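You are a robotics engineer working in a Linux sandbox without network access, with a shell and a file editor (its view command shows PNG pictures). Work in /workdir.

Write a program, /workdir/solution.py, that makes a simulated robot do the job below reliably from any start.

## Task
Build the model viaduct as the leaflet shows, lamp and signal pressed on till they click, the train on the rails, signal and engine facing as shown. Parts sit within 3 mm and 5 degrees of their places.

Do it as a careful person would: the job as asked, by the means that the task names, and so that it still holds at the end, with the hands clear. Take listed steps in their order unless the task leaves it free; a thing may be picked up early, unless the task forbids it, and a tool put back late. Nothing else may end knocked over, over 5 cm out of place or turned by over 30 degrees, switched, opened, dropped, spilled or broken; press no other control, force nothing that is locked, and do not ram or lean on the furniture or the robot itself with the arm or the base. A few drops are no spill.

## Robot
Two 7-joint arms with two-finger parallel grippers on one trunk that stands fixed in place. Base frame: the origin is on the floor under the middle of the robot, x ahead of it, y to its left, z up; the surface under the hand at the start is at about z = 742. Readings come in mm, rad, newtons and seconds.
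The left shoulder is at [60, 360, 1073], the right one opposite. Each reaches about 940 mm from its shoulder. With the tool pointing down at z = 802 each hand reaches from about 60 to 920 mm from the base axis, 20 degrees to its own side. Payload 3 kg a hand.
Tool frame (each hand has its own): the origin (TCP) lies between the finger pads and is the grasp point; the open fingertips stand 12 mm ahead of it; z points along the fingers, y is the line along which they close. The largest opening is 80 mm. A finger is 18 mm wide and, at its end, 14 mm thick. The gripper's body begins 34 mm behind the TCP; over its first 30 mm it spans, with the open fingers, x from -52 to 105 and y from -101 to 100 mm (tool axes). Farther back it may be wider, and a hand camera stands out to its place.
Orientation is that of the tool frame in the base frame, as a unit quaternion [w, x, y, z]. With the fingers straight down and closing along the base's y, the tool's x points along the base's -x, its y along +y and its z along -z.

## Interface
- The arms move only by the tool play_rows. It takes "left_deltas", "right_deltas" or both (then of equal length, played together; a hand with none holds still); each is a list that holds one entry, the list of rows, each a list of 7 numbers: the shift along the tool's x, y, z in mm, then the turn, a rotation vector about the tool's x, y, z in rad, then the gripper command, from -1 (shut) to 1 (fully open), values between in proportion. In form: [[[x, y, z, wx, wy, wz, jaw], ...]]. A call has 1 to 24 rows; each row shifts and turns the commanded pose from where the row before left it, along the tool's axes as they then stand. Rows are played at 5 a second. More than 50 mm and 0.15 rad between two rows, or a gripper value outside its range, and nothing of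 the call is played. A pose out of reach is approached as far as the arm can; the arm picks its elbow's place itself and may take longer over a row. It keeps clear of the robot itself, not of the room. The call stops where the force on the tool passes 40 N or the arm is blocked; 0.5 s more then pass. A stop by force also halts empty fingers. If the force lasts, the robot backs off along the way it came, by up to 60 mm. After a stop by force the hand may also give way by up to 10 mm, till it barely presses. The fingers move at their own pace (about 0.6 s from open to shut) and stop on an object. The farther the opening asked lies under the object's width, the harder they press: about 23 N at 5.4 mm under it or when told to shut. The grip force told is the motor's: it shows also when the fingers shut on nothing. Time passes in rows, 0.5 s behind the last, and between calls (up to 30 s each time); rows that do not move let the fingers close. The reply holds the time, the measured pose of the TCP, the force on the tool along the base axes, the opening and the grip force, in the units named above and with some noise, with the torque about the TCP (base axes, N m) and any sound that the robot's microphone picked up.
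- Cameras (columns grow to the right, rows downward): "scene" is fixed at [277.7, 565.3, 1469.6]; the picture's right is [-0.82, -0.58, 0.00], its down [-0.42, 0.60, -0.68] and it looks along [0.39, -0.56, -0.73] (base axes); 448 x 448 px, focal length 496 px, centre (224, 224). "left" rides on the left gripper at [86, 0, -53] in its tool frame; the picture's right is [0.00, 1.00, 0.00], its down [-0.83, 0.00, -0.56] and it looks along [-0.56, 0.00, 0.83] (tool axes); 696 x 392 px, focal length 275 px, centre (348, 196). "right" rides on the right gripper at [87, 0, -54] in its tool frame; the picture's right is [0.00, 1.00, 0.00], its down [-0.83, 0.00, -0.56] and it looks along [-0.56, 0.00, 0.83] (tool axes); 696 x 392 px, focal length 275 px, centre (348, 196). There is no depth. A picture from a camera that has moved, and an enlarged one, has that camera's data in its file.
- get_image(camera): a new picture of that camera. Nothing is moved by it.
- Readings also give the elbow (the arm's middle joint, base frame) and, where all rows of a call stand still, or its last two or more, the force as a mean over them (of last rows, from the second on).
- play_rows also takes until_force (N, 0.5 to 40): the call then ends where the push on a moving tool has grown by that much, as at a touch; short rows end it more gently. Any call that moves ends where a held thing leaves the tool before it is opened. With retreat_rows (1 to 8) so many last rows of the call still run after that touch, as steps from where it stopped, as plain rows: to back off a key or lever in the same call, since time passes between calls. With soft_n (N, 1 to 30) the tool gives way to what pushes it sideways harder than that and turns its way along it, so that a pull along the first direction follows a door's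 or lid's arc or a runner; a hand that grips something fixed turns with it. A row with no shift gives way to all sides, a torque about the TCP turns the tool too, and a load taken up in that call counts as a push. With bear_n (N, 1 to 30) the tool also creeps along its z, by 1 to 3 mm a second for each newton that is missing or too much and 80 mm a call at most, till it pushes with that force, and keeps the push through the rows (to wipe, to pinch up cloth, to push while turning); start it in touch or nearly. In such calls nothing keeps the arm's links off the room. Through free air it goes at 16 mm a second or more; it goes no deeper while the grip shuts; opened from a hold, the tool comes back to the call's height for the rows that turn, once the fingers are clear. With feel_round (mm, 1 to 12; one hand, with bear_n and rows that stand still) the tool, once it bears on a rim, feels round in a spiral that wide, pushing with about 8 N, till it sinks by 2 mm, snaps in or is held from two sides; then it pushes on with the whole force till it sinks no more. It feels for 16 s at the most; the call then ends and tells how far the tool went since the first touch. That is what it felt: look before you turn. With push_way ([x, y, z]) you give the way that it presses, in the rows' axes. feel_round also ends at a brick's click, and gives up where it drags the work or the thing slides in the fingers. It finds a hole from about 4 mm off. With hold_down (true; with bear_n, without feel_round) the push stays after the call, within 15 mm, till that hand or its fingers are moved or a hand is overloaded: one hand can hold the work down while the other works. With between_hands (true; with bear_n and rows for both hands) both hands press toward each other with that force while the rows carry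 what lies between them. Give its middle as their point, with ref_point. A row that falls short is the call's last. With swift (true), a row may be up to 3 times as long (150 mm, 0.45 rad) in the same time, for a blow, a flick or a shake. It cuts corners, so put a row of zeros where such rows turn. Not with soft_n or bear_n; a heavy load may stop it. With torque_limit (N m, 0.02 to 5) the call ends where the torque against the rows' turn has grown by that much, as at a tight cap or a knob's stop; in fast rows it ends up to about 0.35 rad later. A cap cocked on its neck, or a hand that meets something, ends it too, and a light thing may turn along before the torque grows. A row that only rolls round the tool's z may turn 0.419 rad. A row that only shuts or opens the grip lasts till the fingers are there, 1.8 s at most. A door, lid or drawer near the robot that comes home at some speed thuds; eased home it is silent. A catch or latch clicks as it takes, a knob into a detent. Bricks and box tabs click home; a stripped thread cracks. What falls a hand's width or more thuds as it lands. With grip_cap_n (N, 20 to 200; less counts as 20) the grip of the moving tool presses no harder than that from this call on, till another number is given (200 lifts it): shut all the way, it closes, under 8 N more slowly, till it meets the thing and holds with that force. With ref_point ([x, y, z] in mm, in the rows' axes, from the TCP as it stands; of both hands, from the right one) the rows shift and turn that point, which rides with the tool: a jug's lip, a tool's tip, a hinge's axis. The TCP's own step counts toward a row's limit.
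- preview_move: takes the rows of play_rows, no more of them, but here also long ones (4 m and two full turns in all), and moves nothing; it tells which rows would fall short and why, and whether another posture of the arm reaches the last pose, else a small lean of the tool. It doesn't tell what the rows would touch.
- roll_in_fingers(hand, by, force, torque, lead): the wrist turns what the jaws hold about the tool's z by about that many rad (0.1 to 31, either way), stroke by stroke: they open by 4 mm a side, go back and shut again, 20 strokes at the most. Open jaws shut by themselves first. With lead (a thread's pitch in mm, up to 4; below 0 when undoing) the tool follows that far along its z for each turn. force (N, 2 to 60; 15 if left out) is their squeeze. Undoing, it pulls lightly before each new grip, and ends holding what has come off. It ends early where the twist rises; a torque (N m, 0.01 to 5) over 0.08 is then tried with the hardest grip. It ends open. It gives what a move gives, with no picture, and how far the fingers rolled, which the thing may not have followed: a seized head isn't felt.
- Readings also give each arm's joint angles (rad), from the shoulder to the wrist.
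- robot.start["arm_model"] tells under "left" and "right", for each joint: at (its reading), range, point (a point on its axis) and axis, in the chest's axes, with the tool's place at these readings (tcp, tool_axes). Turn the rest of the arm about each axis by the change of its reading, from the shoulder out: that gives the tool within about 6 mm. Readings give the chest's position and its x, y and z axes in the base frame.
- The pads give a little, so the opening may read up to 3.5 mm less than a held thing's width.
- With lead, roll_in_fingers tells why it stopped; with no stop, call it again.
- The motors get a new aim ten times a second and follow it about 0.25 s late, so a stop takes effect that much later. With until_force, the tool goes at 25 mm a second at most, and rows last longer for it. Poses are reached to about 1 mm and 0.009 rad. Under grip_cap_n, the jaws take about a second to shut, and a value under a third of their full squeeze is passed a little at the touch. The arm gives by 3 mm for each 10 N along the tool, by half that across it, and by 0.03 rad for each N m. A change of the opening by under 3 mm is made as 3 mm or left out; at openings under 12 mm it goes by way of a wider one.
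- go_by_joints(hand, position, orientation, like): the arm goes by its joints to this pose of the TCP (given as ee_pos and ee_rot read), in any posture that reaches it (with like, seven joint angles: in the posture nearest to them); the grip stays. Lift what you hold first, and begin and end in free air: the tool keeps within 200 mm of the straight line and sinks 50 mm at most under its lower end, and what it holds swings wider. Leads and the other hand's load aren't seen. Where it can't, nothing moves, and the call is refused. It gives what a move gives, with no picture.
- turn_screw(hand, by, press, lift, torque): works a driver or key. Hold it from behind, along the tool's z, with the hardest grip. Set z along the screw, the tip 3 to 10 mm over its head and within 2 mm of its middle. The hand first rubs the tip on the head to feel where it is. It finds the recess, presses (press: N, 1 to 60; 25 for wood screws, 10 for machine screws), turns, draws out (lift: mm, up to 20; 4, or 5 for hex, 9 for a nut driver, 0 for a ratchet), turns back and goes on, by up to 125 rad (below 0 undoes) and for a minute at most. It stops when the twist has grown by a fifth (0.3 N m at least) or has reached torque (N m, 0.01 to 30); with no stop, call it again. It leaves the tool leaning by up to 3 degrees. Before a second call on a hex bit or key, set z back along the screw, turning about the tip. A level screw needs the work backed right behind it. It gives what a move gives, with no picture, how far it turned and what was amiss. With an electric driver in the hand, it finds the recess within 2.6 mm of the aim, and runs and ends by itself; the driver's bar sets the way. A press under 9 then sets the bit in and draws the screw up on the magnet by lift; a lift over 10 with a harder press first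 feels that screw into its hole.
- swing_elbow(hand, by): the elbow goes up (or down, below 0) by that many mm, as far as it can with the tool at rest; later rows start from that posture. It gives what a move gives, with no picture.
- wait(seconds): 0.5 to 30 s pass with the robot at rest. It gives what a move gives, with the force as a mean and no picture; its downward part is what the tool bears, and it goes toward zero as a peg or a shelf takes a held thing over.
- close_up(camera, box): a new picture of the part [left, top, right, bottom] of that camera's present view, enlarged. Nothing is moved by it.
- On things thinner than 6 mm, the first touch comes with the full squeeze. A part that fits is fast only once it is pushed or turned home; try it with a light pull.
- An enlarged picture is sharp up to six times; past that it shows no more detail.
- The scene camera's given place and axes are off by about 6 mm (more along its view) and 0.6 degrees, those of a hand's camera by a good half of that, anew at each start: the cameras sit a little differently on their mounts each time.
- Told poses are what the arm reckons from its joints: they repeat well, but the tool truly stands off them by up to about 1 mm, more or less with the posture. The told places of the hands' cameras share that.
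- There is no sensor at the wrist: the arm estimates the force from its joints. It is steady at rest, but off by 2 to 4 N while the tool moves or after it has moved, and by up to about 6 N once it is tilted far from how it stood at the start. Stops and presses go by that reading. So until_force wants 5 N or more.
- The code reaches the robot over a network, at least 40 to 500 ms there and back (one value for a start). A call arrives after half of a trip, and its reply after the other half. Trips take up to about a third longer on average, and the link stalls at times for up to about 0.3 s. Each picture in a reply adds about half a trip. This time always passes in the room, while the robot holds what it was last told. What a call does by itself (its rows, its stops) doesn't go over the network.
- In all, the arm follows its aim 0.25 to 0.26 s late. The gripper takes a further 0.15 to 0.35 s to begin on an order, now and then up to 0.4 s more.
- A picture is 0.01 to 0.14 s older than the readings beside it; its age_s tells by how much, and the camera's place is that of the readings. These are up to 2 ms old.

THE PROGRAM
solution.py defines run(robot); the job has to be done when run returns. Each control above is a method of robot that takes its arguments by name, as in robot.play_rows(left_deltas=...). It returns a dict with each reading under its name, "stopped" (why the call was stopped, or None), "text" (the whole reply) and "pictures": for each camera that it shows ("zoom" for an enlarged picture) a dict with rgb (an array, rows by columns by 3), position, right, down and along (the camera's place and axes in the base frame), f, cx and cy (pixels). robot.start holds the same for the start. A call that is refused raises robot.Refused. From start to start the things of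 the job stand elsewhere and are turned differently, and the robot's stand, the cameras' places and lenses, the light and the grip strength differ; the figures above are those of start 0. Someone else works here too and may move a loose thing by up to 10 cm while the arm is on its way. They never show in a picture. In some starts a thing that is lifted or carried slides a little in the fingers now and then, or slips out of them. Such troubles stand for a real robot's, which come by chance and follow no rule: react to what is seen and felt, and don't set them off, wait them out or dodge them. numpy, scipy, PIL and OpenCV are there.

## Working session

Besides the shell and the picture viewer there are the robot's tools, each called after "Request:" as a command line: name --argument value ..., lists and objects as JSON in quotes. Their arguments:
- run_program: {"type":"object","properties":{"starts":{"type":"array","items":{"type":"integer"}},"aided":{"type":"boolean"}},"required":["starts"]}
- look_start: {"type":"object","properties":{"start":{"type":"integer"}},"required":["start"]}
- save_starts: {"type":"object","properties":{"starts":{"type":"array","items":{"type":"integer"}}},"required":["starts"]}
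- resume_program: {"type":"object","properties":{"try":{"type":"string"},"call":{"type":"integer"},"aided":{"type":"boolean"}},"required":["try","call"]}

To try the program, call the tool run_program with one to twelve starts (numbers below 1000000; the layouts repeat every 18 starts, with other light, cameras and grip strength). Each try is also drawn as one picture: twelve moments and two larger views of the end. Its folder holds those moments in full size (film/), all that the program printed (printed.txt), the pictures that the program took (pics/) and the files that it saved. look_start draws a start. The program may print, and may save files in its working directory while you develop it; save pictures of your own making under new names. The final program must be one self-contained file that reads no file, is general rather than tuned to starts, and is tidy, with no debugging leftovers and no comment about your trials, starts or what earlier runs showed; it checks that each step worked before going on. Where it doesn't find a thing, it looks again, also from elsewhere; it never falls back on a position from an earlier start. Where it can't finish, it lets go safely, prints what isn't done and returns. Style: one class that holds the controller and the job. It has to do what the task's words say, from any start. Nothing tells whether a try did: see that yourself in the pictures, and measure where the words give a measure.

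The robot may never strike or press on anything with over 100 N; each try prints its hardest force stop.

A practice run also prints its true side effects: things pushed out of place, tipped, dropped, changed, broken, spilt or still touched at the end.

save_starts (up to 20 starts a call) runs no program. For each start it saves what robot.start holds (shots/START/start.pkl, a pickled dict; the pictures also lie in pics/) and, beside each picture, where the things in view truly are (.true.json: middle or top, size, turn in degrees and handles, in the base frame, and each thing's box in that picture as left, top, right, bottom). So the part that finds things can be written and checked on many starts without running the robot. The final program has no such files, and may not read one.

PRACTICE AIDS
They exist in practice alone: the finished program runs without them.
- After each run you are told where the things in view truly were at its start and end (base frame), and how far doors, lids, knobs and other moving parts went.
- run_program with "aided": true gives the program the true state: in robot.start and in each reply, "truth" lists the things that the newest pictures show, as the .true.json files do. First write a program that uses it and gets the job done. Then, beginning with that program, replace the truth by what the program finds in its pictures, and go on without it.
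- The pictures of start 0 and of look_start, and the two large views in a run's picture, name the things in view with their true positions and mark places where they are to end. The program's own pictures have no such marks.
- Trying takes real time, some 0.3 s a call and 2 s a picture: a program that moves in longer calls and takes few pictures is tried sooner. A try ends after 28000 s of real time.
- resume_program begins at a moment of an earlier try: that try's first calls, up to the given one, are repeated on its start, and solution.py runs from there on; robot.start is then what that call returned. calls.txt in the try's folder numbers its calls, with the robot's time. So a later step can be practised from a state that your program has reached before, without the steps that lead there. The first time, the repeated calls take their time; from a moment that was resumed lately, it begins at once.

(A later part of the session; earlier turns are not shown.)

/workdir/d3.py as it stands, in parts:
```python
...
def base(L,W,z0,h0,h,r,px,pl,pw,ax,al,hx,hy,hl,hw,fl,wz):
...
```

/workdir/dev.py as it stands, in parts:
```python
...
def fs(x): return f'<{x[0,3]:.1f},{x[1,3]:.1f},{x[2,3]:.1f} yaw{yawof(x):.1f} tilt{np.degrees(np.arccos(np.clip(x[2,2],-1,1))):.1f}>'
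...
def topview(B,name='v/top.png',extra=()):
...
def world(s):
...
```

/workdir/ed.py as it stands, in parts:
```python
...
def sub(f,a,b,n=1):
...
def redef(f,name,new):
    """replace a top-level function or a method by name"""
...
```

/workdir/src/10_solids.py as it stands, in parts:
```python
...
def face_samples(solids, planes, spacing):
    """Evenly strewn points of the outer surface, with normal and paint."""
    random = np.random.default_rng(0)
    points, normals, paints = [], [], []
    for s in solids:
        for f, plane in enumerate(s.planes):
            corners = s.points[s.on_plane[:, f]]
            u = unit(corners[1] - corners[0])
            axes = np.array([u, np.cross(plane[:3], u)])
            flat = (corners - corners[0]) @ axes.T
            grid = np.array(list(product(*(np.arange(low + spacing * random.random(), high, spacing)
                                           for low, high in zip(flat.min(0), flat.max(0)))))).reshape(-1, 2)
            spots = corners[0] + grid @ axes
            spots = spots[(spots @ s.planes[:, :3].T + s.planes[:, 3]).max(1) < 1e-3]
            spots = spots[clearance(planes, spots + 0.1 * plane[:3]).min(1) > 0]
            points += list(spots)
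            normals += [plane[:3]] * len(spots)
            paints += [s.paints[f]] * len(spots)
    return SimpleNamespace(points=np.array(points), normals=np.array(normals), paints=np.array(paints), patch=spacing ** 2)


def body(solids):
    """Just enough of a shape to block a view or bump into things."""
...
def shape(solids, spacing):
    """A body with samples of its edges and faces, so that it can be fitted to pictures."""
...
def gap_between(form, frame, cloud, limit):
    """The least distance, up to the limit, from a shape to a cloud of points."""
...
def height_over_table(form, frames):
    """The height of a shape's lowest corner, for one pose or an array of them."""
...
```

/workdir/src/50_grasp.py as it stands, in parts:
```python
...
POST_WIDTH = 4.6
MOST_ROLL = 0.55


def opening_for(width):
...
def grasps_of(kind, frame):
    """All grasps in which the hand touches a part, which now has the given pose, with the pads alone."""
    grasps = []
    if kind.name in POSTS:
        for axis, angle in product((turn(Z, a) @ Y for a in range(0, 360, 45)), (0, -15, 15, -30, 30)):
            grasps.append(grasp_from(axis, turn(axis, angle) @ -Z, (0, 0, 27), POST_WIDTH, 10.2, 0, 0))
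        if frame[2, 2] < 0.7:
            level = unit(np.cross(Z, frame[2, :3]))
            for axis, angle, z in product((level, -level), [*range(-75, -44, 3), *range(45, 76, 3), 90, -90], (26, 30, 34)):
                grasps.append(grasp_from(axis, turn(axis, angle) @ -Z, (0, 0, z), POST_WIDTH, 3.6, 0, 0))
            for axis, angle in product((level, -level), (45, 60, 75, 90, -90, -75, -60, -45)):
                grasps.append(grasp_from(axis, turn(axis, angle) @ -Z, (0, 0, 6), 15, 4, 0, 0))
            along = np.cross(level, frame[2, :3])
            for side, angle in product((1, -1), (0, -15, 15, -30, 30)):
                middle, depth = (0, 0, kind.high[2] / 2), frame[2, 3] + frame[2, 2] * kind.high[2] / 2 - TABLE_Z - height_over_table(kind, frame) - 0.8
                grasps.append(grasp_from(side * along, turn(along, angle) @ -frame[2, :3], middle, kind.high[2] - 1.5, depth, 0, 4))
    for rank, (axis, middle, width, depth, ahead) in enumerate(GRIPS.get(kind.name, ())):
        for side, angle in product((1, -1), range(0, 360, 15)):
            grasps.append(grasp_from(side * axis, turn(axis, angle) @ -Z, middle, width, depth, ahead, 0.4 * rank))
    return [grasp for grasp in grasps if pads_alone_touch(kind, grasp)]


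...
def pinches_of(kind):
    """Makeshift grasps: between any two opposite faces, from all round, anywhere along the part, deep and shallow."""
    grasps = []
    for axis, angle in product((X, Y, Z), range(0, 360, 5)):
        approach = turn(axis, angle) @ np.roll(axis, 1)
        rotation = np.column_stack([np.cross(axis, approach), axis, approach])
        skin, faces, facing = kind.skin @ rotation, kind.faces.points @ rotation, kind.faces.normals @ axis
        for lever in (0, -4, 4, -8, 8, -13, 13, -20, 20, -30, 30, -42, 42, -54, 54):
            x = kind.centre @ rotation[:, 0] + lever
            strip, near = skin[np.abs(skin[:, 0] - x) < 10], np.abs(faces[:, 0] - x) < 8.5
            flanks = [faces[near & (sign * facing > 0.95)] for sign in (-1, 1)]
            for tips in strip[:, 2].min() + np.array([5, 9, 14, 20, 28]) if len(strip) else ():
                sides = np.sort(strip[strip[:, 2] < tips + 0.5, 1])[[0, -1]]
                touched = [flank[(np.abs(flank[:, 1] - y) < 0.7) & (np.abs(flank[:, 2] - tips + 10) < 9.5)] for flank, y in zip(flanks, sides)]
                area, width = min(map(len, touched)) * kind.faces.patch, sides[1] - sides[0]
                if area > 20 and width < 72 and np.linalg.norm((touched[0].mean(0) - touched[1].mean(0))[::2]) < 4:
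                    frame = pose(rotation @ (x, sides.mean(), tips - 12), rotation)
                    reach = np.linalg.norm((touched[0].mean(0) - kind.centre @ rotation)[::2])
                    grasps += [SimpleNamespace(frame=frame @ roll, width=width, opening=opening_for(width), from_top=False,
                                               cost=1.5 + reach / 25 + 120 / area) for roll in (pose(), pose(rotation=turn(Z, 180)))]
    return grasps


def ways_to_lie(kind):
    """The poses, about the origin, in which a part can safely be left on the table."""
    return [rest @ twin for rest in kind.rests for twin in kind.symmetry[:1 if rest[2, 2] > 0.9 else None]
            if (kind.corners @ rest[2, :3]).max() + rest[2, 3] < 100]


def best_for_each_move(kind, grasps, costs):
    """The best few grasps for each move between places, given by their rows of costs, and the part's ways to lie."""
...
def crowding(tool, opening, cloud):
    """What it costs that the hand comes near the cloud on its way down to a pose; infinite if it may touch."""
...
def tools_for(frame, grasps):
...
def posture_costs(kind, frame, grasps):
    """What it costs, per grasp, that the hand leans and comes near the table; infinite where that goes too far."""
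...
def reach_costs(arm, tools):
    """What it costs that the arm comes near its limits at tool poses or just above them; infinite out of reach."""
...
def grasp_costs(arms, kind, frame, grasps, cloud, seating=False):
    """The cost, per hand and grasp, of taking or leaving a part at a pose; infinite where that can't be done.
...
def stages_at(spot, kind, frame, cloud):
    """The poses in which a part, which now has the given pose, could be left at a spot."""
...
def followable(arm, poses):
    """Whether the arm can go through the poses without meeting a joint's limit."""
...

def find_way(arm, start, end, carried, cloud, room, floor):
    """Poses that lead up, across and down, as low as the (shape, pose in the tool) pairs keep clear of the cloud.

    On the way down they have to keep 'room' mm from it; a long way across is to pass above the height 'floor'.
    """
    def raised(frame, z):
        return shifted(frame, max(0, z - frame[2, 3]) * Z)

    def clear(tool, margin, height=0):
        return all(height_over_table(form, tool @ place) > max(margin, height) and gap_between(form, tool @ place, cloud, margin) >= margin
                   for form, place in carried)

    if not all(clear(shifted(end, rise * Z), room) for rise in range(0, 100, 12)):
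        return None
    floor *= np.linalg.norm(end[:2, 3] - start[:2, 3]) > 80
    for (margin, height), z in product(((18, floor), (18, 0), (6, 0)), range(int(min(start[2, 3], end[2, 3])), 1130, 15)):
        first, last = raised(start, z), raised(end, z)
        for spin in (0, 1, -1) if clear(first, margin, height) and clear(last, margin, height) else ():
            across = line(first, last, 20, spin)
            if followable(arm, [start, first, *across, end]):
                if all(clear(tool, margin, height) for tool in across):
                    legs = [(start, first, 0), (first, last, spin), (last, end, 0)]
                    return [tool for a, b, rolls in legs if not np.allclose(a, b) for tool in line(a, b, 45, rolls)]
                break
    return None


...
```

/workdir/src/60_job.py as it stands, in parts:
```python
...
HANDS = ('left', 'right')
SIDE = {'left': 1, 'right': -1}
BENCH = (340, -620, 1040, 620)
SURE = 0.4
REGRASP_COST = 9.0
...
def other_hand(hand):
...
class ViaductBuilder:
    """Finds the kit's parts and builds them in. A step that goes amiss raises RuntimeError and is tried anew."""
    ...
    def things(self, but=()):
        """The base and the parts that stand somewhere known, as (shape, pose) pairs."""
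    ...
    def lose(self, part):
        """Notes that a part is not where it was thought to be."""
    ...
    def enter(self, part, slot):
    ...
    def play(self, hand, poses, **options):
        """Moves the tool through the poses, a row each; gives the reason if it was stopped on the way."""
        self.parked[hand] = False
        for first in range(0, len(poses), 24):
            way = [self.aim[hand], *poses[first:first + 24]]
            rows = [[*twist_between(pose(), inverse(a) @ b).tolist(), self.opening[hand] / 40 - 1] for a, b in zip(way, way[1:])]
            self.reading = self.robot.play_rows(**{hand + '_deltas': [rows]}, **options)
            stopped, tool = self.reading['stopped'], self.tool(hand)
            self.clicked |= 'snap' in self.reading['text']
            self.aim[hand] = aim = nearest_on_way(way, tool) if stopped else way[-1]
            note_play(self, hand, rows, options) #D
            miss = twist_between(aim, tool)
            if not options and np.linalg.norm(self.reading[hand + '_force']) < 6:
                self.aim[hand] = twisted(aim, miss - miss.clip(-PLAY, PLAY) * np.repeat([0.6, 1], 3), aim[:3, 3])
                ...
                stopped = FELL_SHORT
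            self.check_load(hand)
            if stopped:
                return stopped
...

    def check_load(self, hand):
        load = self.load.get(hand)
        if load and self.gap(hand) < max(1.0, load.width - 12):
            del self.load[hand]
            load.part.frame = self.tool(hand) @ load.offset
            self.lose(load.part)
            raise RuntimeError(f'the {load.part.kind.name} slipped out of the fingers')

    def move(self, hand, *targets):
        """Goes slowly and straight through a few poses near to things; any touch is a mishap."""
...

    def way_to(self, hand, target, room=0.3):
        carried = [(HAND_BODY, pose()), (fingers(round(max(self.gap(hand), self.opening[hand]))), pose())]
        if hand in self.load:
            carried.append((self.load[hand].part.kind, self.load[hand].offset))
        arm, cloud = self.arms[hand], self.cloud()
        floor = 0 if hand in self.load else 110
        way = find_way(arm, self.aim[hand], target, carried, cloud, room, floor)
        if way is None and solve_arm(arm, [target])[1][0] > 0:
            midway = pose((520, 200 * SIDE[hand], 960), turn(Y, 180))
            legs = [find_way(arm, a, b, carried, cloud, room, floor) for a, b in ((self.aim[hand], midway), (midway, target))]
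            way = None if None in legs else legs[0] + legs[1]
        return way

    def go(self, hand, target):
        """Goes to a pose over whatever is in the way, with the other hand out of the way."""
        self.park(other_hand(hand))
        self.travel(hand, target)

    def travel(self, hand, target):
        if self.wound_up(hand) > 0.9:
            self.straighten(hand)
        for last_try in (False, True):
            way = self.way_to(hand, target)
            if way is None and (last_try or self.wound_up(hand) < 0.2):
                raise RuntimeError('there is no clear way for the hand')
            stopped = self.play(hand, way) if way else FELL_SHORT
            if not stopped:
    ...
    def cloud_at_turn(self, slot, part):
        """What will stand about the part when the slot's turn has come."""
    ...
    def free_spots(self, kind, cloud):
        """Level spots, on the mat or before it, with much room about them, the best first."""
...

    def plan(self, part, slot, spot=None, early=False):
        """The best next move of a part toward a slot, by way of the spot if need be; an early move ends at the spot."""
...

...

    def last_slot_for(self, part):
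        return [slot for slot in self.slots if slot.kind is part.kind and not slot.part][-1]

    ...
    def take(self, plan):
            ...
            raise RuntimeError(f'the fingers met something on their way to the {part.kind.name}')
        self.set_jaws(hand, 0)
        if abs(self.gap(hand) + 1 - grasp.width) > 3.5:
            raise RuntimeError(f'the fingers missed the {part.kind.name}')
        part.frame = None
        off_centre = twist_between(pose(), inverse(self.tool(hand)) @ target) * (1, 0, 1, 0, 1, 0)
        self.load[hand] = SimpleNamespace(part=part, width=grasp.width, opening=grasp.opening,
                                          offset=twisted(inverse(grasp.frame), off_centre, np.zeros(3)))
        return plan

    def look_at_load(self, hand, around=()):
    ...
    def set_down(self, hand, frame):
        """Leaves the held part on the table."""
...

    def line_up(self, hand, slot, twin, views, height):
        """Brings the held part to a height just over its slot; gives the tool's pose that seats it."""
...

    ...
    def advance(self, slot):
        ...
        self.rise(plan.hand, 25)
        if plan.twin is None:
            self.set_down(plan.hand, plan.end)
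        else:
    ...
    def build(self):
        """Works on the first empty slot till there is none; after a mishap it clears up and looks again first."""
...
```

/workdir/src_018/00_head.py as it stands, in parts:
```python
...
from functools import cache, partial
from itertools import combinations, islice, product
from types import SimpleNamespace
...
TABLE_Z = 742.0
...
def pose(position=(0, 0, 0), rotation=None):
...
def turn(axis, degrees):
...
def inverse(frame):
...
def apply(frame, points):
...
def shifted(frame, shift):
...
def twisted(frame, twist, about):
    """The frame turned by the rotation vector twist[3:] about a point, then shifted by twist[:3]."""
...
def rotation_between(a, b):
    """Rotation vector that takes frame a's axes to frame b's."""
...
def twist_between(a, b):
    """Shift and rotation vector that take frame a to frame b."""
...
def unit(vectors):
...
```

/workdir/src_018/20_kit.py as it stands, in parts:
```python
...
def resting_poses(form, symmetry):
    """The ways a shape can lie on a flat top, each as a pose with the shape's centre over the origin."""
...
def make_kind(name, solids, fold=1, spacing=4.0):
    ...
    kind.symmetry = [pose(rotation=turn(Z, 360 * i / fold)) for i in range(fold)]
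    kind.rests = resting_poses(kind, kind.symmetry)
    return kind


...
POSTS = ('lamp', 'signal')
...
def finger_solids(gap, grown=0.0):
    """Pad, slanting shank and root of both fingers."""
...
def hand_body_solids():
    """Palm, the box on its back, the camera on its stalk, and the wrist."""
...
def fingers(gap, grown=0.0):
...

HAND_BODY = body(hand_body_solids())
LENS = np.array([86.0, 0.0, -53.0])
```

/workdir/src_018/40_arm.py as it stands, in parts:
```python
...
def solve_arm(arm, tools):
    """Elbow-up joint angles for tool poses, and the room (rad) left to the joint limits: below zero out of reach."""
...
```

View /workdir/v/far.png

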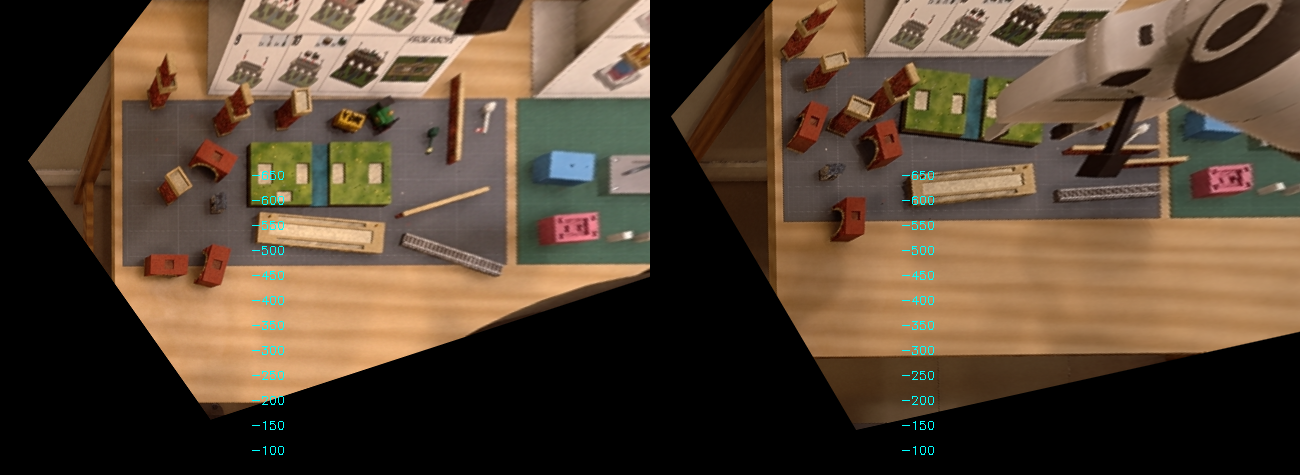

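```bash
cd /workdir; python - <<'E'
from ed import *
sub(G,'''    grasps = []
    for axis, angle in product((X, Y, Z), range(0, 360, 5)):''','''    grasps, fine = [], face_samples(kind.solids, kind.planes, 2.0)
    for axis, angle in product((X, Y, Z), range(0, 360, 5)):''')
sub(G,"kind.faces.points @ rotation, kind.faces.normals @ axis\n        for lever in","fine.points @ rotation, fine.normals @ axis\n        for lever in")
sub(G,"min(map(len, touched)) * kind.faces.patch,","4 * min(map(len, touched)),")
sub(G,"(np.abs(flank[:, 1] - y) < 0.7)","(np.abs(flank[:, 1] - y) < 1)")
sub(S,", patch=spacing ** 2)",")")
sub(G,"kind.symmetry[:1 if rest[2, 2] > 0.9 else None]","kind.symmetry[:1 if abs(rest[2, 2]) > 0.9 else None]")
sub(K,"    kind.rests = resting_poses(kind, kind.symmetry)\n","    kind.rests = resting_poses(kind, kind.symmetry)\n    kind.pinches = cache(partial(pinches_of, kind))\n")
sub(K,'''HAND_BODY = body(hand_body_solids())''','''@cache
def hand_skin(gap):
    return np.vstack([shape(hand_body_solids(), 12).skin, shape(finger_solids(gap), 6).skin])


HAND_BODY = body(hand_body_solids())''')
redef(G,'line','''
def part_way(start, end, share, spin=0):
    """The pose at a share of the straight way between two, with so many more full rolls of the tool on all of it."""
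    rotation = Rotation.from_rotvec(share * rotation_between(start, end)).as_matrix()
    return pose(start[:3, 3] + share * (end[:3, 3] - start[:3, 3]), rotation @ start[:3, :3] @ turn(Z, share * 360 * spin))


def turn_on_way(start, end, spin):
    rotation = rotation_between(start, end)
    roll = 2 * np.pi * spin * unit(start[:3, 2] + end[:3, 2])
    return np.linalg.norm(rotation + roll) + 2 * abs(spin) * np.linalg.norm(np.cross(rotation, start[:3, 2]))


def line(start, end, step=40.0, spin=0):
    """Poses, a row apart, from one pose to another; the first and the last row are gentler."""
    count = int(max(np.linalg.norm(end[:3, 3] - start[:3, 3]) / step, turn_on_way(start, end, spin) / 0.135)) + 1
    shares = np.cumsum([0.4, *[1] * count, 0.4] if count > 1 else [1])
    return [part_way(start, end, share, spin) for share in shares / shares[-1]]
''')
redef(G,'find_way','''
def keeps_clear(carried, tools, cloud, margin, height=0):
    """Whether the (shape, pose in the tool) pairs keep a margin from the cloud and a height over the table."""
    return all(height_over_table(form, tool @ place) > max(margin, height) and gap_between(form, tool @ place, cloud, margin) >= margin
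               for tool in tools for form, place in carried)


def at_height(frame, z):
    return shifted(frame, (z - frame[2, 3]) * Z)


def way_over(arm, start, end, carried, cloud, floor, step):
    """Poses that lead up, across and down, as low as what is carried keeps clear; across above 'floor' if possible."""
    for (margin, height), z in product(((18, floor), (18, 0), (6, 0)), range(int(min(start[2, 3], end[2, 3])), 1130, 15)):
        first, last = (at_height(frame, max(z, frame[2, 3])) for frame in (start, end))
        for spin in (0, 1, -1) if keeps_clear(carried, (first, last), cloud, margin, height) else ():
            across = line(first, last, 20, spin)
            if followable(arm, [start, first, *across, end]):
                if keeps_clear(carried, across, cloud, margin, height):
                    legs = [(start, first, 0), (first, last, spin), (last, end, 0)]
                    return [tool for a, b, rolls in legs if not np.allclose(a, b) for tool in line(a, b, step, rolls)]
                break
    return None


def relief_of(cloud):
    """The height of whatever stands within about 10 mm of each 5 mm cell, the cells counted from RELIEF_CORNER."""
    relief = np.full((280, 360), TABLE_Z)
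    np.maximum.at(relief, tuple(np.rint((cloud[:, :2] - RELIEF_CORNER) / 5).astype(int).clip(0, (279, 359)).T), cloud[:, 2])
    return ndimage.maximum_filter(relief, 5)


def touching_heights(relief, skin, spots):
    """The height of the tool, over each of the spots, at which points that lie about it as given touch the relief."""
    cells, which = np.unique(np.rint(skin[:, :2] / 5).astype(int) @ (relief.shape[1], 1), return_inverse=True)
    lowest = np.full(len(cells), np.inf)
    np.minimum.at(lowest, which, skin[:, 2])
    under = np.rint((spots - RELIEF_CORNER) / 5).astype(int) @ (relief.shape[1], 1)
    return (relief.take(under[..., None] + cells, mode='clip') - lowest).max(-1)


def best_bends(arm, start, end, spin, skin, relief, mat):
    """Two spots, between which the tool turns, for a way that passes over little and keeps off the table's edges."""
    ends = np.array([start[:2, 3], end[:2, 3]])
    low, high = ends.min(0) - 200, ends.max(0) + 200
    grid = np.stack(np.meshgrid(*map(np.arange, low, high, (10, 10)), indexing='ij'), -1)
    angle = turn_on_way(start, end, spin)
    lifts = np.array([touching_heights(relief, skin @ part_way(start, end, share, spin)[:3, :3].T, grid)
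                      for share in np.linspace(0, 1, 2 + int(angle / 0.3))])
    edge = (grid[..., 1] - mat[3] + 130).clip(0) + (np.maximum(mat[0] - 130, 390) - grid[..., 0]).clip(0)
    risks = lifts - lifts.min((1, 2), keepdims=True) + 20 + edge / 2

    def leg(a, b, turned):
        total = 0
        for share, stage in zip(np.linspace(0, 1, 30), np.linspace(*turned, 30)):
            i, j = np.moveaxis(((a + share * (b - a) - low) / 10 + 0.5).astype(int), -1, 0)
            total = total + risks[round(stage * (len(risks) - 1)), i, j]
        return total * np.maximum(np.linalg.norm(b - a, axis=-1), 130 * angle * np.ptp(turned))

    spots = np.vstack([ends, grid[1:-1:3, 1:-1:3].reshape(-1, 2)])
    first, last = (spots[np.isfinite(reach_costs(arm, np.array([pose((*spot, frame[2, 3]), frame[:3, :3]) for spot in spots])))
                         | (np.arange(len(spots)) == own)] for own, frame in enumerate((start, end)))
    total = leg(ends[0], first, (0, 0))[:, None] + leg(first[:, None], last, (0, 1)) + leg(last, ends[1], (1, 1))
    i, j = np.unravel_index(total.argmin(), total.shape)
    return first[i], last[j]


def low_way(arm, start, end, skin, cloud, mat, room):
    """Poses that carry points of the tool round things rather than over them, 'room' mm above what lies beneath."""
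    spin = next((spin for spin in (0, 1, -1) if np.abs(np.diff(solve_arm(arm, [start, *line(start, end, 40, spin)])[0][:, 6])).max() < 1), 0)
    relief = relief_of(cloud)
    bends = [pose((*spot, 0), frame[:3, :3]) for spot, frame in zip(best_bends(arm, start, end, spin, skin, relief, mat), (start, end))]
    stops = [at_height(start, 0), *bends, at_height(end, 0)]
    way = stops[:1] + [tool for a, b, rolls in zip(stops, stops[1:], (0, spin, 0)) if not np.allclose(a, b) for tool in line(a, b, 20, rolls)]
    needs = room + np.array([touching_heights(relief, skin @ tool[:3, :3].T, tool[:2, 3]) for tool in way])
    needs = ndimage.maximum_filter1d(needs, 3)
    needs[[0, -1]] = np.maximum(needs[[0, -1]], (start[2, 3], end[2, 3]))
    rows = np.arange(len(way))
    way = [at_height(tool, z) for tool, z in zip(way, (needs - 22 * np.abs(rows[:, None] - rows)).max(1))]
    return [*line(start, way[0], 22), *way[1:], *line(way[-1], end, 22)]


def hands_apart(a, b, margin):
    """Whether the hands keep a margin from each other in two grasps of one part, and on their ways to and from them."""
    return all(gap_between(form, near.frame @ pose(-back * Z), apply(far.frame, hand_skin(far.opening)), margin) >= margin
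               for back in (0, 30) for near, far in ((a, b), (b, a)) for form in (HAND_BODY, fingers(near.opening)))


def varied(grasps, costs):
    """The cheapest grasp, as (cost, grasp), of each place along the part, lean along it, and side of the camera."""
    best = {}
    for i in np.argsort(-costs):
        frame = grasps[i].frame
        if np.isfinite(costs[i]):
            best[round(frame[0, 3] / 10), round(4 * frame[0, 2]), frame[0, 0] > 0] = costs[i], grasps[i]
    return list(best.values())


def meeting_pose(arms, kind, grasps, cloud):
    """A pose of a part before the robot in which the left and the right hand can hold it with the given grasps."""
    wrists = [-grasp.frame[:3, 2] for grasp in grasps]
    half = np.degrees(np.arccos(np.clip(wrists[0] @ wrists[1], -1, 1))) / 2
    rotation = Rotation.align_vectors([turn(X, -half) @ Z, turn(X, half) @ Z], wrists)[0].as_matrix()
    middle = (grasps[0].frame[:3, 3] + grasps[1].frame[:3, 3]) / 2
    frames = np.array([pose((x, 0, TABLE_Z + height), turn(Y, -tilt) @ rotation) @ pose(-middle)
                       for height in range(60, 300, 40) for x in (460, 520, 580) for tilt in (0, 25, 50)])
    costs = frames[:, 2, 3] / 40 + sum(reach_costs(arm, frames @ grasp.frame @ pose(-back * Z))
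                                       for arm, grasp in zip(arms, grasps) for back in (0, 60))
    carried = [(kind, pose()), *((form, grasp.frame) for grasp in grasps for form in (HAND_BODY, fingers(grasp.opening)))]
    return next((frames[i] for i in np.argsort(costs) if np.isfinite(costs[i]) and keeps_clear(carried, [frames[i]], cloud, 20)), None)
''')
sub(G,"MOST_ROLL = 0.55\n","MOST_ROLL = 0.55\nRELIEF_CORNER = np.array([-100, -900])\n")

# ---- job
sub(J,"BENCH = (340, -620, 1040, 620)","BENCH = (300, -620, 1040, 620)")
redef(J,'way_to','''
    def way_to(self, hand, target, room=0.3):
        """Poses that lead to a target from above it, where the hand and its load have to keep 'room' mm from all else."""
        arm, start, load, other = self.arms[hand], self.aim[hand], self.load.get(hand), other_hand(hand)
        opening = round(max(self.gap(hand), self.opening[hand]))
        carried = [(HAND_BODY, pose()), (fingers(opening), pose())] + ([(load.part.kind, load.offset)] if load else [])
        cloud = np.vstack([self.cloud(), apply(self.aim[other], self.laden_skin(other))]) if other in self.load else self.cloud()
        if not keeps_clear(carried, [shifted(target, rise * Z) for rise in range(0, 100, 12)], cloud, room):
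            return None
        far = np.linalg.norm(target[:2, 3] - start[:2, 3]) > 80
        if load and far:
            way = low_way(arm, start, target, self.laden_skin(hand), cloud, self.mat, 12 + 0.12 * load.part.kind.radius)
            if followable(arm, [start, *way]):
                return way
        over = partial(way_over, arm, carried=carried, cloud=cloud, floor=110 * (far and not load), step=25 if load else 45)
        way = over(start, target)
        if way is None and solve_arm(arm, [target])[1][0] > 0:
            midway = pose((520, 200 * SIDE[hand], 960), turn(Y, 180))
            legs = [over(start, midway), over(midway, target)]
            way = None if None in legs else legs[0] + legs[1]
        return way

    def laden_skin(self, hand):
        load = self.load[hand]
        return np.vstack([hand_skin(load.opening), apply(load.offset, load.part.kind.skin)])
''')
sub(J,'''            self.check_load(hand)
            if stopped:''','''            self.check_load(hand)
            if stopped:''')
redef(J,'check_load','''
    def check_load(self, hand):
        load = self.load.get(hand)
        if load and (self.gap(hand) < max(1.0, load.width - 12) or 'left the tool' in (self.reading['stopped'] or '')):
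            del self.load[hand]
            load.part.frame = self.tool(hand) @ load.offset
            self.lose(load.part)
            raise RuntimeError(f'the {load.part.kind.name} slipped out of the fingers')
''')
s=open(J).read()
a=s.index('    def plan(self, part, slot'); b=s.index('    def last_slot_for')
s=s[:a]+'''    def costs_at(self, kind, frame, grasps, cloud, seating=False):
        return grasp_costs(list(self.arms.values()), kind, frame, grasps, cloud, seating)

    def options(self, part, slot, grasps):
        """What each hand and grasp costs for taking the part, and for seating it either way round in the slot."""
        kind, later = part.kind, self.cloud_at_turn(slot, part)
        twins = kind.symmetry if kind.name != 'lamp' else [pose()]
        unfit = [0 if grasp.from_top or kind.name not in POSTS else np.inf for grasp in grasps]
        seat = [1.5 * self.costs_at(kind, self.base.frame @ slot.place @ twin, grasps, later, True) + unfit for twin in twins]
        return SimpleNamespace(part=part, slot=slot, grasps=grasps, twins=twins, seat=np.array(seat), later=later,
                               take=self.costs_at(kind, part.frame, grasps, self.cloud([part])))

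    def makeshift_grasps(self, part, slot):
        if part.kind.name in POSTS:
            return []
        options = self.options(part, slot, part.kind.pinches())
        return best_for_each_move(part.kind, options.grasps, np.vstack([options.take, *options.seat]))

    def plan(self, options, spot=None, early=False):
        """The best next move of a part toward its slot, by way of the spot if need be; an early move ends at the spot."""
        part, twins, leave = options.part, options.twins, options.seat.copy()
        own = np.array([grasp.cost for grasp in options.grasps])
        ends = [self.base.frame @ options.slot.place @ twin for twin in twins]
        if spot is not None:
            cloud = np.vstack([self.cloud([part]), options.later]) if early else self.cloud([part])
            stages = stages_at(spot, part.kind, part.frame, cloud)
            between = np.reshape([self.costs_at(part.kind, stage, options.grasps, cloud) for stage in stages], (-1, *options.take.shape))
            for _ in range(4):
                onward = (between + own + leave.min(0)).min((1, 2), keepdims=True)
                leave = np.concatenate([options.seat, between + REGRASP_COST + (onward.clip(0, 99) if early else onward)])
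            ends += stages
        leave[:early * len(twins)] = np.inf
        total = leave + options.take + own
        end, hand, grasp = np.unravel_index(total.argmin(), total.shape)
        return SimpleNamespace(cost=total.min(), part=part, slot=options.slot, early=early, hand=HANDS[hand], meeting=None,
                               grasp=options.grasps[grasp], end=ends[end], twin=twins[end] if end < len(twins) else None)

    def best_plan(self, parts, slot, early=False):
        """The cheapest next move of any of the parts toward the slot, with usual grasps if they will do; or None."""
        cheapest = partial(min, key=lambda plan: plan.cost)
        best, enough = SimpleNamespace(cost=np.inf), REGRASP_COST * (3.5 if slot.kind.name in POSTS else 2.2)
        for makeshift in (False, True)[:1 if slot.kind.name in POSTS else 2]:
            choices = [self.options(part, slot, grasps_of(part.kind, part.frame) + (self.makeshift_grasps(part, slot) if makeshift else []))
                       for part in parts]
            choices = [options for options in choices if np.isfinite(options.take.min())]
            best = cheapest([best, *(self.plan(options, early=early) for options in choices)])
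            for options in choices if best.cost > REGRASP_COST + 5 else ():
                for spot in self.free_spots(slot.kind, np.vstack([self.cloud([options.part]), options.later])):
                    best = cheapest(best, self.plan(options, spot, early))
                    if best.cost < enough:
                        return best
            if best.cost < enough:
                break
        return best if np.isfinite(best.cost) else cheapest(filter(None, map(self.plan_hand_over, parts, repeat(slot))), default=None)

    def plan_hand_over(self, part, slot):
        """A move in which a part that can't be turned upright on the table is passed from one hand to the other."""
        kind, cloud = part.kind, self.cloud([part])
        if part.frame[2, 2] > 0.8 or kind.radius < 70:
            return None
        grasps = kind.pinches()
        own = np.array([grasp.cost for grasp in grasps])
        take = self.costs_at(kind, part.frame, grasps, cloud) + own
        takers = varied(grasps, posture_costs(kind, pose(TABLE_Z * Z), grasps) + own)
        pairs = [(cost + more - 4 * first.frame[:3, 2] @ second.frame[:3, 2], giver, first, second)
                 for giver in (0, 1) for cost, first in varied(grasps, take[giver]) for more, second in takers
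                 if np.linalg.norm(first.frame[:3, 3] - second.frame[:3, 3]) > 60]
        pairs = (pair for pair in sorted(pairs, key=lambda pair: pair[0]) if hands_apart(*pair[2:], 20))
        stages = [stage for spot in self.free_spots(kind, cloud) for stage in stages_at(spot, kind, part.frame, cloud) if stage[2, 2] > 0.9]
        for cost, giver, first, second in islice(pairs, 40):
            meeting = meeting_pose(self.arms.values(), kind, (first, second)[::1 - 2 * giver], cloud)
            leave = [self.costs_at(kind, stage, [second], cloud)[1 - giver, 0] for stage in stages] if meeting is not None else []
            if np.isfinite(min(leave, default=np.inf)):
                return SimpleNamespace(cost=cost, part=part, slot=slot, early=False, hand=HANDS[giver], grasp=first,
                                       meeting=meeting, second=second, end=stages[np.argmin(leave)], twin=None)
        return None

    def cheapest_take(self, part, cloud):
        grasps = grasps_of(part.kind, part.frame)
        return (self.costs_at(part.kind, part.frame, grasps, cloud) + [grasp.cost for grasp in grasps]).min()

'''+s[b:]
open(J,'w').write(s)
sub(H,"islice, product","islice, product, repeat")
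sub(J,'''    def line_up(self''','''    def hand_over(self, plan):
        """Passes the held part to the other hand."""
        giver, taker = plan.hand, other_hand(plan.hand)
        load = self.load[giver]
        self.go(giver, plan.meeting @ inverse(load.offset))
        self.look_at_load(giver)
        target = self.tool(giver) @ load.offset @ plan.second.frame
        self.set_jaws(taker, plan.second.opening)
        self.travel(taker, target @ pose(-60 * Z))
        self.move(taker, target)
        taken = self.grip(taker, load.part, plan.second, target)
        self.set_jaws(giver, load.opening)
        self.load = {taker: taken}
        self.play(giver, line(self.aim[giver], self.aim[giver] @ pose(-60 * Z), 10))

    def line_up(self''')
sub(J,'''        self.set_jaws(hand, 0)
        if abs(self.gap(hand) + 1 - grasp.width) > 3.5:
            raise RuntimeError(f'the fingers missed the {part.kind.name}')
        part.frame = None
        off_centre = twist_between(pose(), inverse(self.tool(hand)) @ target) * (1, 0, 1, 0, 1, 0)
        self.load[hand] = SimpleNamespace(part=part, width=grasp.width, opening=grasp.opening,
                                          offset=twisted(inverse(grasp.frame), off_centre, np.zeros(3)))
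        return plan
''','''        self.load[hand] = self.grip(hand, part, grasp, target)
        part.frame = None
        return plan

    def grip(self, hand, part, grasp, target):
        """Shuts the fingers at a grasp's pose; gives the load that they then hold."""
        self.set_jaws(hand, 0)
        if abs(self.gap(hand) + 1 - grasp.width) > 3.5:
            self.phantoms.append((part.kind, apply(target @ inverse(grasp.frame), part.kind.centre)))
            raise RuntimeError(f'the fingers missed the {part.kind.name}')
        off_centre = twist_between(pose(), inverse(self.tool(hand)) @ target) * (1, 0, 1, 0, 1, 0)
        return SimpleNamespace(part=part, width=grasp.width, opening=grasp.opening,
                               offset=twisted(inverse(grasp.frame), off_centre, np.zeros(3)))
''')
sub(J,'''        if plan.twin is None:
            self.set_down(plan.hand, plan.end)''','''        if plan.meeting is not None:
            self.hand_over(plan)
            self.set_down(other_hand(plan.hand), plan.end)
        elif plan.twin is None:
            self.set_down(plan.hand, plan.end)''')
E
cat > sim.py <<'E'
"""offline kinematic simulation of the job: perfect perception, checks ways against the true geometry"""
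from dev import *
import dev
OUT=[]; WAYS=[]
def lean(t): return round(float(np.degrees(np.arccos(np.clip(-t[2,2],-1,1)))))
def note_plan(p):
    t=p.part.frame@p.grasp.frame; e=p.end@(p.grasp if p.meeting is None else p.second).frame
    OUT.append(f"{p.part.kind.name[:4]}:{p.hand[0]}{p.cost:.0f}/w{p.grasp.width:.0f}/{lean(t)},{lean(e)}{'H' if p.meeting is not None else ''}{'E' if p.early else ''}{'' if p.twin is not None else '*'+str(p.end[:2,3].round().astype(int))}")
def note(*a):
    if a[0]=='MISHAP': OUT.append(f'!!{a[1]}!!'); raise KeyboardInterrupt
dev.note_plan=note_plan; dev.note=note
class Sim(ViaductBuilder):
    def tool(s,hand): return s.aim[hand] if hasattr(s,'aim') else ViaductBuilder.tool(s,hand)
    def gap(s,hand): return s.load[hand].width if hand in s.load else s.opening[hand]
    def wound_up(s,hand): return 0
    def play(s,hand,poses,**o):
        s.parked[hand]=False; way=[s.aim[hand],*poses]; s.rows+=len(poses)
        for a,b in zip(way,way[1:]):
            tw=twist_between(a,b); assert np.linalg.norm(tw[:3])<50 and np.linalg.norm(tw[3:])<.15,tw
        if solve_arm(s.arms[hand],way)[1][1:].min()<0: OUT.append('(reach)')
        if hand in s.load and len(poses)>8 and not o:
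            l=s.load[hand]; cl=s.cloud(); forms=[(HAND_BODY,pose()),(l.part.kind,l.offset)]
            g=min(gap_between(f,t@p,cl,20) for t in poses[2:-2] for f,p in forms); h=np.array([height_over_table(l.part.kind,t@l.offset) for t in poses])
            WAYS.append((l.part.kind.name,len(poses),g,h.mean(),h.max(),[t@l.offset for t in poses],s.things()))
        s.aim[hand]=poses[-1]
    def set_jaws(s,hand,o): s.opening[hand]=o
    def grip(s,hand,part,grasp,target): return SimpleNamespace(part=part,width=grasp.width,opening=grasp.opening,offset=inverse(grasp.frame))
    def feel_toward(s,hand,target,force,step):
        if hand in s.load: target=shifted(target,(7 if force==5 else 2.5)*Z)
        s.play(hand,line(s.aim[hand],target,step),until_force=1); return 0
    def press_on(s,hand,target): s.aim[hand]=target; return True
    def measure_loose(s,hand,part): return 0
    def look_at_load(s,hand,around=()): return SimpleNamespace(tool=s.aim[hand])
    def measure_model(s,views,slot,but=()): return s.base.frame@slot.place
    def check_built_in(s,hand,slot,part): s.enter(part,slot)
    def inspect(s): pass
def make(s):
    B=world(s); B.__class__=Sim; B.rows=0; B.robot.Refused=ZeroDivisionError; OUT.clear(); WAYS.clear(); return B
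def go(B):
    try: B.build(); return True
    except KeyboardInterrupt: return False
if __name__=='__main__':
    for s in map(int,sys.argv[1:]):
        t0=time.time(); B=make(s); ok=go(B)
        print(s,ok,f'{time.time()-t0:.0f}s rows',B.rows,'mingap %.1f'%min(w[2] for w in WAYS),'meanh %.0f'%np.average([w[3] for w in WAYS],weights=[w[1] for w in WAYS]),' '.join(OUT),flush=True)
        pickle.dump([(*w[:6],[(k.name,T) for k,T in w[6]]) for w in WAYS],open(f'v/ways{s}.pkl','wb'))
E
export OMP_NUM_THREADS=1 OPENBLAS_NUM_THREADS=1; python sim.py 10 > o1.txt 2>&1 & python sim.py 7 > o2.txt 2>&1; wait; cat o1.txt o2.txt
```

```text
10 True 87s rows 2510 mingap 2.3 meanh 41 abut:l8/w13/43,45 abut:l0/w13/1,0 pier:l9/w44/0,0*[479   0] pier:r0/w44/0,0 pier:l10/w44/0,0*[479   0] pier:r1/w44/15,15 hut:l16/w30/1,0*[504   0] hut:r6/w22/5,5 arch:r0/w36/2,0 arch:r1/w36/15,15 arch:l8/w36/30,30 deck:r2/w58/0,0 trac:r4/w24/1,0 para:r5/w8/1,0 para:r4/w8/1,0 lamp:r29/w5/4,4*[508  12] lamp:l20/w5/31,63*[529   0] lamp:r2/w5/15,15 sign:r28/w5/30,66*[531   3] sign:r2/w5/15,15 wago:r0/w24/0,0 engi:r2/w24/14,15
7 False 37s rows 1637 mingap 7.6 meanh 43 deck:l9/w58/0,0E*[454   0] abut:l0/w13/0,0 abut:l0/w13/0,0 pier:l0/w44/1,0 pier:l0/w44/1,0 hut:r3/w30/15,15 arch:l0/w36/0,0 arch:l0/w36/1,0 arch:r0/w36/2,0 deck:r0/w58/0,0 trac:r5/w24/0,0 para:r4/w8/1,0 para:r4/w8/1,0 lamp:r30/w15/4,4*[530  24] lamp:r20/w5/31,63*[529   0] lamp:l2/w5/15,15 !!there is no way to take the signal to its place!!
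```

```bash
cd /workdir; cat > d15.py <<'E'
from dev import *
B=world(7); p=[p for p in B.parts if p.kind.name=='signal'][0]; print(fs(p.frame),p.frame[:3,2],fs(B.base.frame),B.mat)
gs=grasps_of(p.kind,p.frame); pc=posture_costs(p.kind,p.frame,gs); tools=tools_for(p.frame,gs); rc=np.array([reach_costs(a,tools) for a in B.arms.values()])
clouds={'fix':B.fixtures,'own':apply(p.frame,p.kind.skin),**{k.name+str(i):apply(T,k.skin) for i,(k,T) in enumerate(B.things([p]))}}
for g,c,t,r in zip(gs,pc,tools,rc.T):
    if np.isfinite(c) and np.isfinite(r.min()): print(round(g.width),t[:3,2],'cam',t[:3,0],round(c,1),r,{n:round(crowding(t,g.opening,cl),1) for n,cl in clouds.items() if crowding(t,g.opening,cl)>0})
topview(B)
E
OMP_NUM_THREADS=1 python d15.py | cut -c1-200 | head -50
```

```text
<841.3,-12.7,751.0 yaw168.6 tilt95.5> [ 0.2   0.98 -0.1 ] <736.0,41.5,742.0 yaw-94.2 tilt0.0> [ 569. -343.  899.  417.]
```

View /workdir/v/top.png

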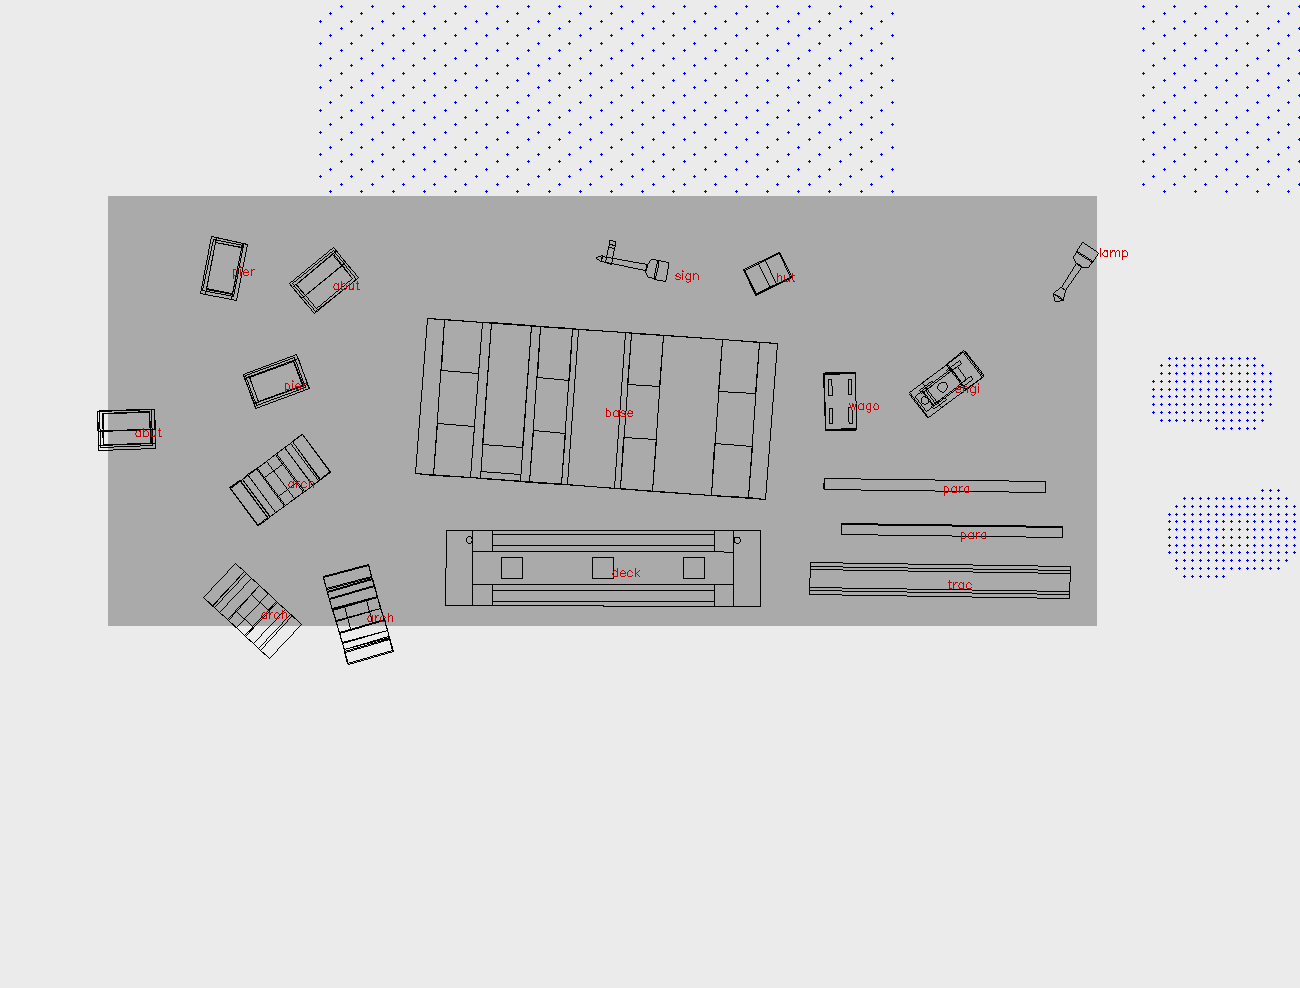

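```bash
cd /workdir; cat >> d15.py <<'E'
print(len(gs),np.isfinite(pc).sum(),np.isfinite(rc).sum(1),height_over_table(p.kind,p.frame))
for g,c,t,r in zip(gs,pc,tools,rc.T):
    if np.isfinite(c): print(round(g.width),t[:3,2],'cam',t[:3,0],round(c,1),[solve_arm(a,[t])[1][0].round(2) for a in B.arms.values()])
E
OMP_NUM_THREADS=1 python d15.py | cut -c1-200 | awk 'NR<3 || NR%5==0' | head -50
```

```text
<841.3,-12.7,751.0 yaw168.6 tilt95.5> [ 0.2   0.98 -0.1 ] <736.0,41.5,742.0 yaw-94.2 tilt0.0> [ 569. -343.  899.  417.]
168 58 [2 0] 0.8095690867855865
5 [-0.11 -0.53 -0.84] cam [ 0.17  0.83 -0.54] 2.7 [-1.0, -1.0]
5 [-0.09 -0.44 -0.89] cam [ 0.18  0.88 -0.45] 1.1 [-1.0, -1.0]
5 [-0.07 -0.34 -0.94] cam [ 0.18  0.92 -0.35] 0.7 [-1.0, -1.0]
5 [-0.02 -0.09 -1.  ] cam [ 0.2   0.98 -0.1 ] 0.0 [-1.0, -1.0]
5 [-0.08 -0.39 -0.92] cam [-0.18 -0.9   0.4 ] 0.9 [-1.0, -1.0]
5 [-0.1  -0.48 -0.87] cam [-0.17 -0.85  0.49] 1.4 [-1.0, -1.0]
5 [-0.11 -0.53 -0.84] cam [-0.17 -0.83  0.54] 1.7 [-1.0, -1.0]
5 [-0.12 -0.61 -0.78] cam [-0.15 -0.77  0.62] 2.4 [-1.0, -1.0]
5 [-0.14 -0.69 -0.71] cam [-0.14 -0.7   0.7 ] 3.4 [-1.0, -1.0]
5 [-0.02 -0.09 -1.  ] cam [-0.2  -0.98  0.1 ] 0.0 [-1.0, -1.0]
15 [-0.02 -0.09 -1.  ] cam [-0.2  -0.98  0.1 ] 0.0 [-1.0, -1.0]
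54 [ 0. -0. -1.] cam [-0.98  0.2  -0.  ] 0.0 [-1.0, -1.0]
```

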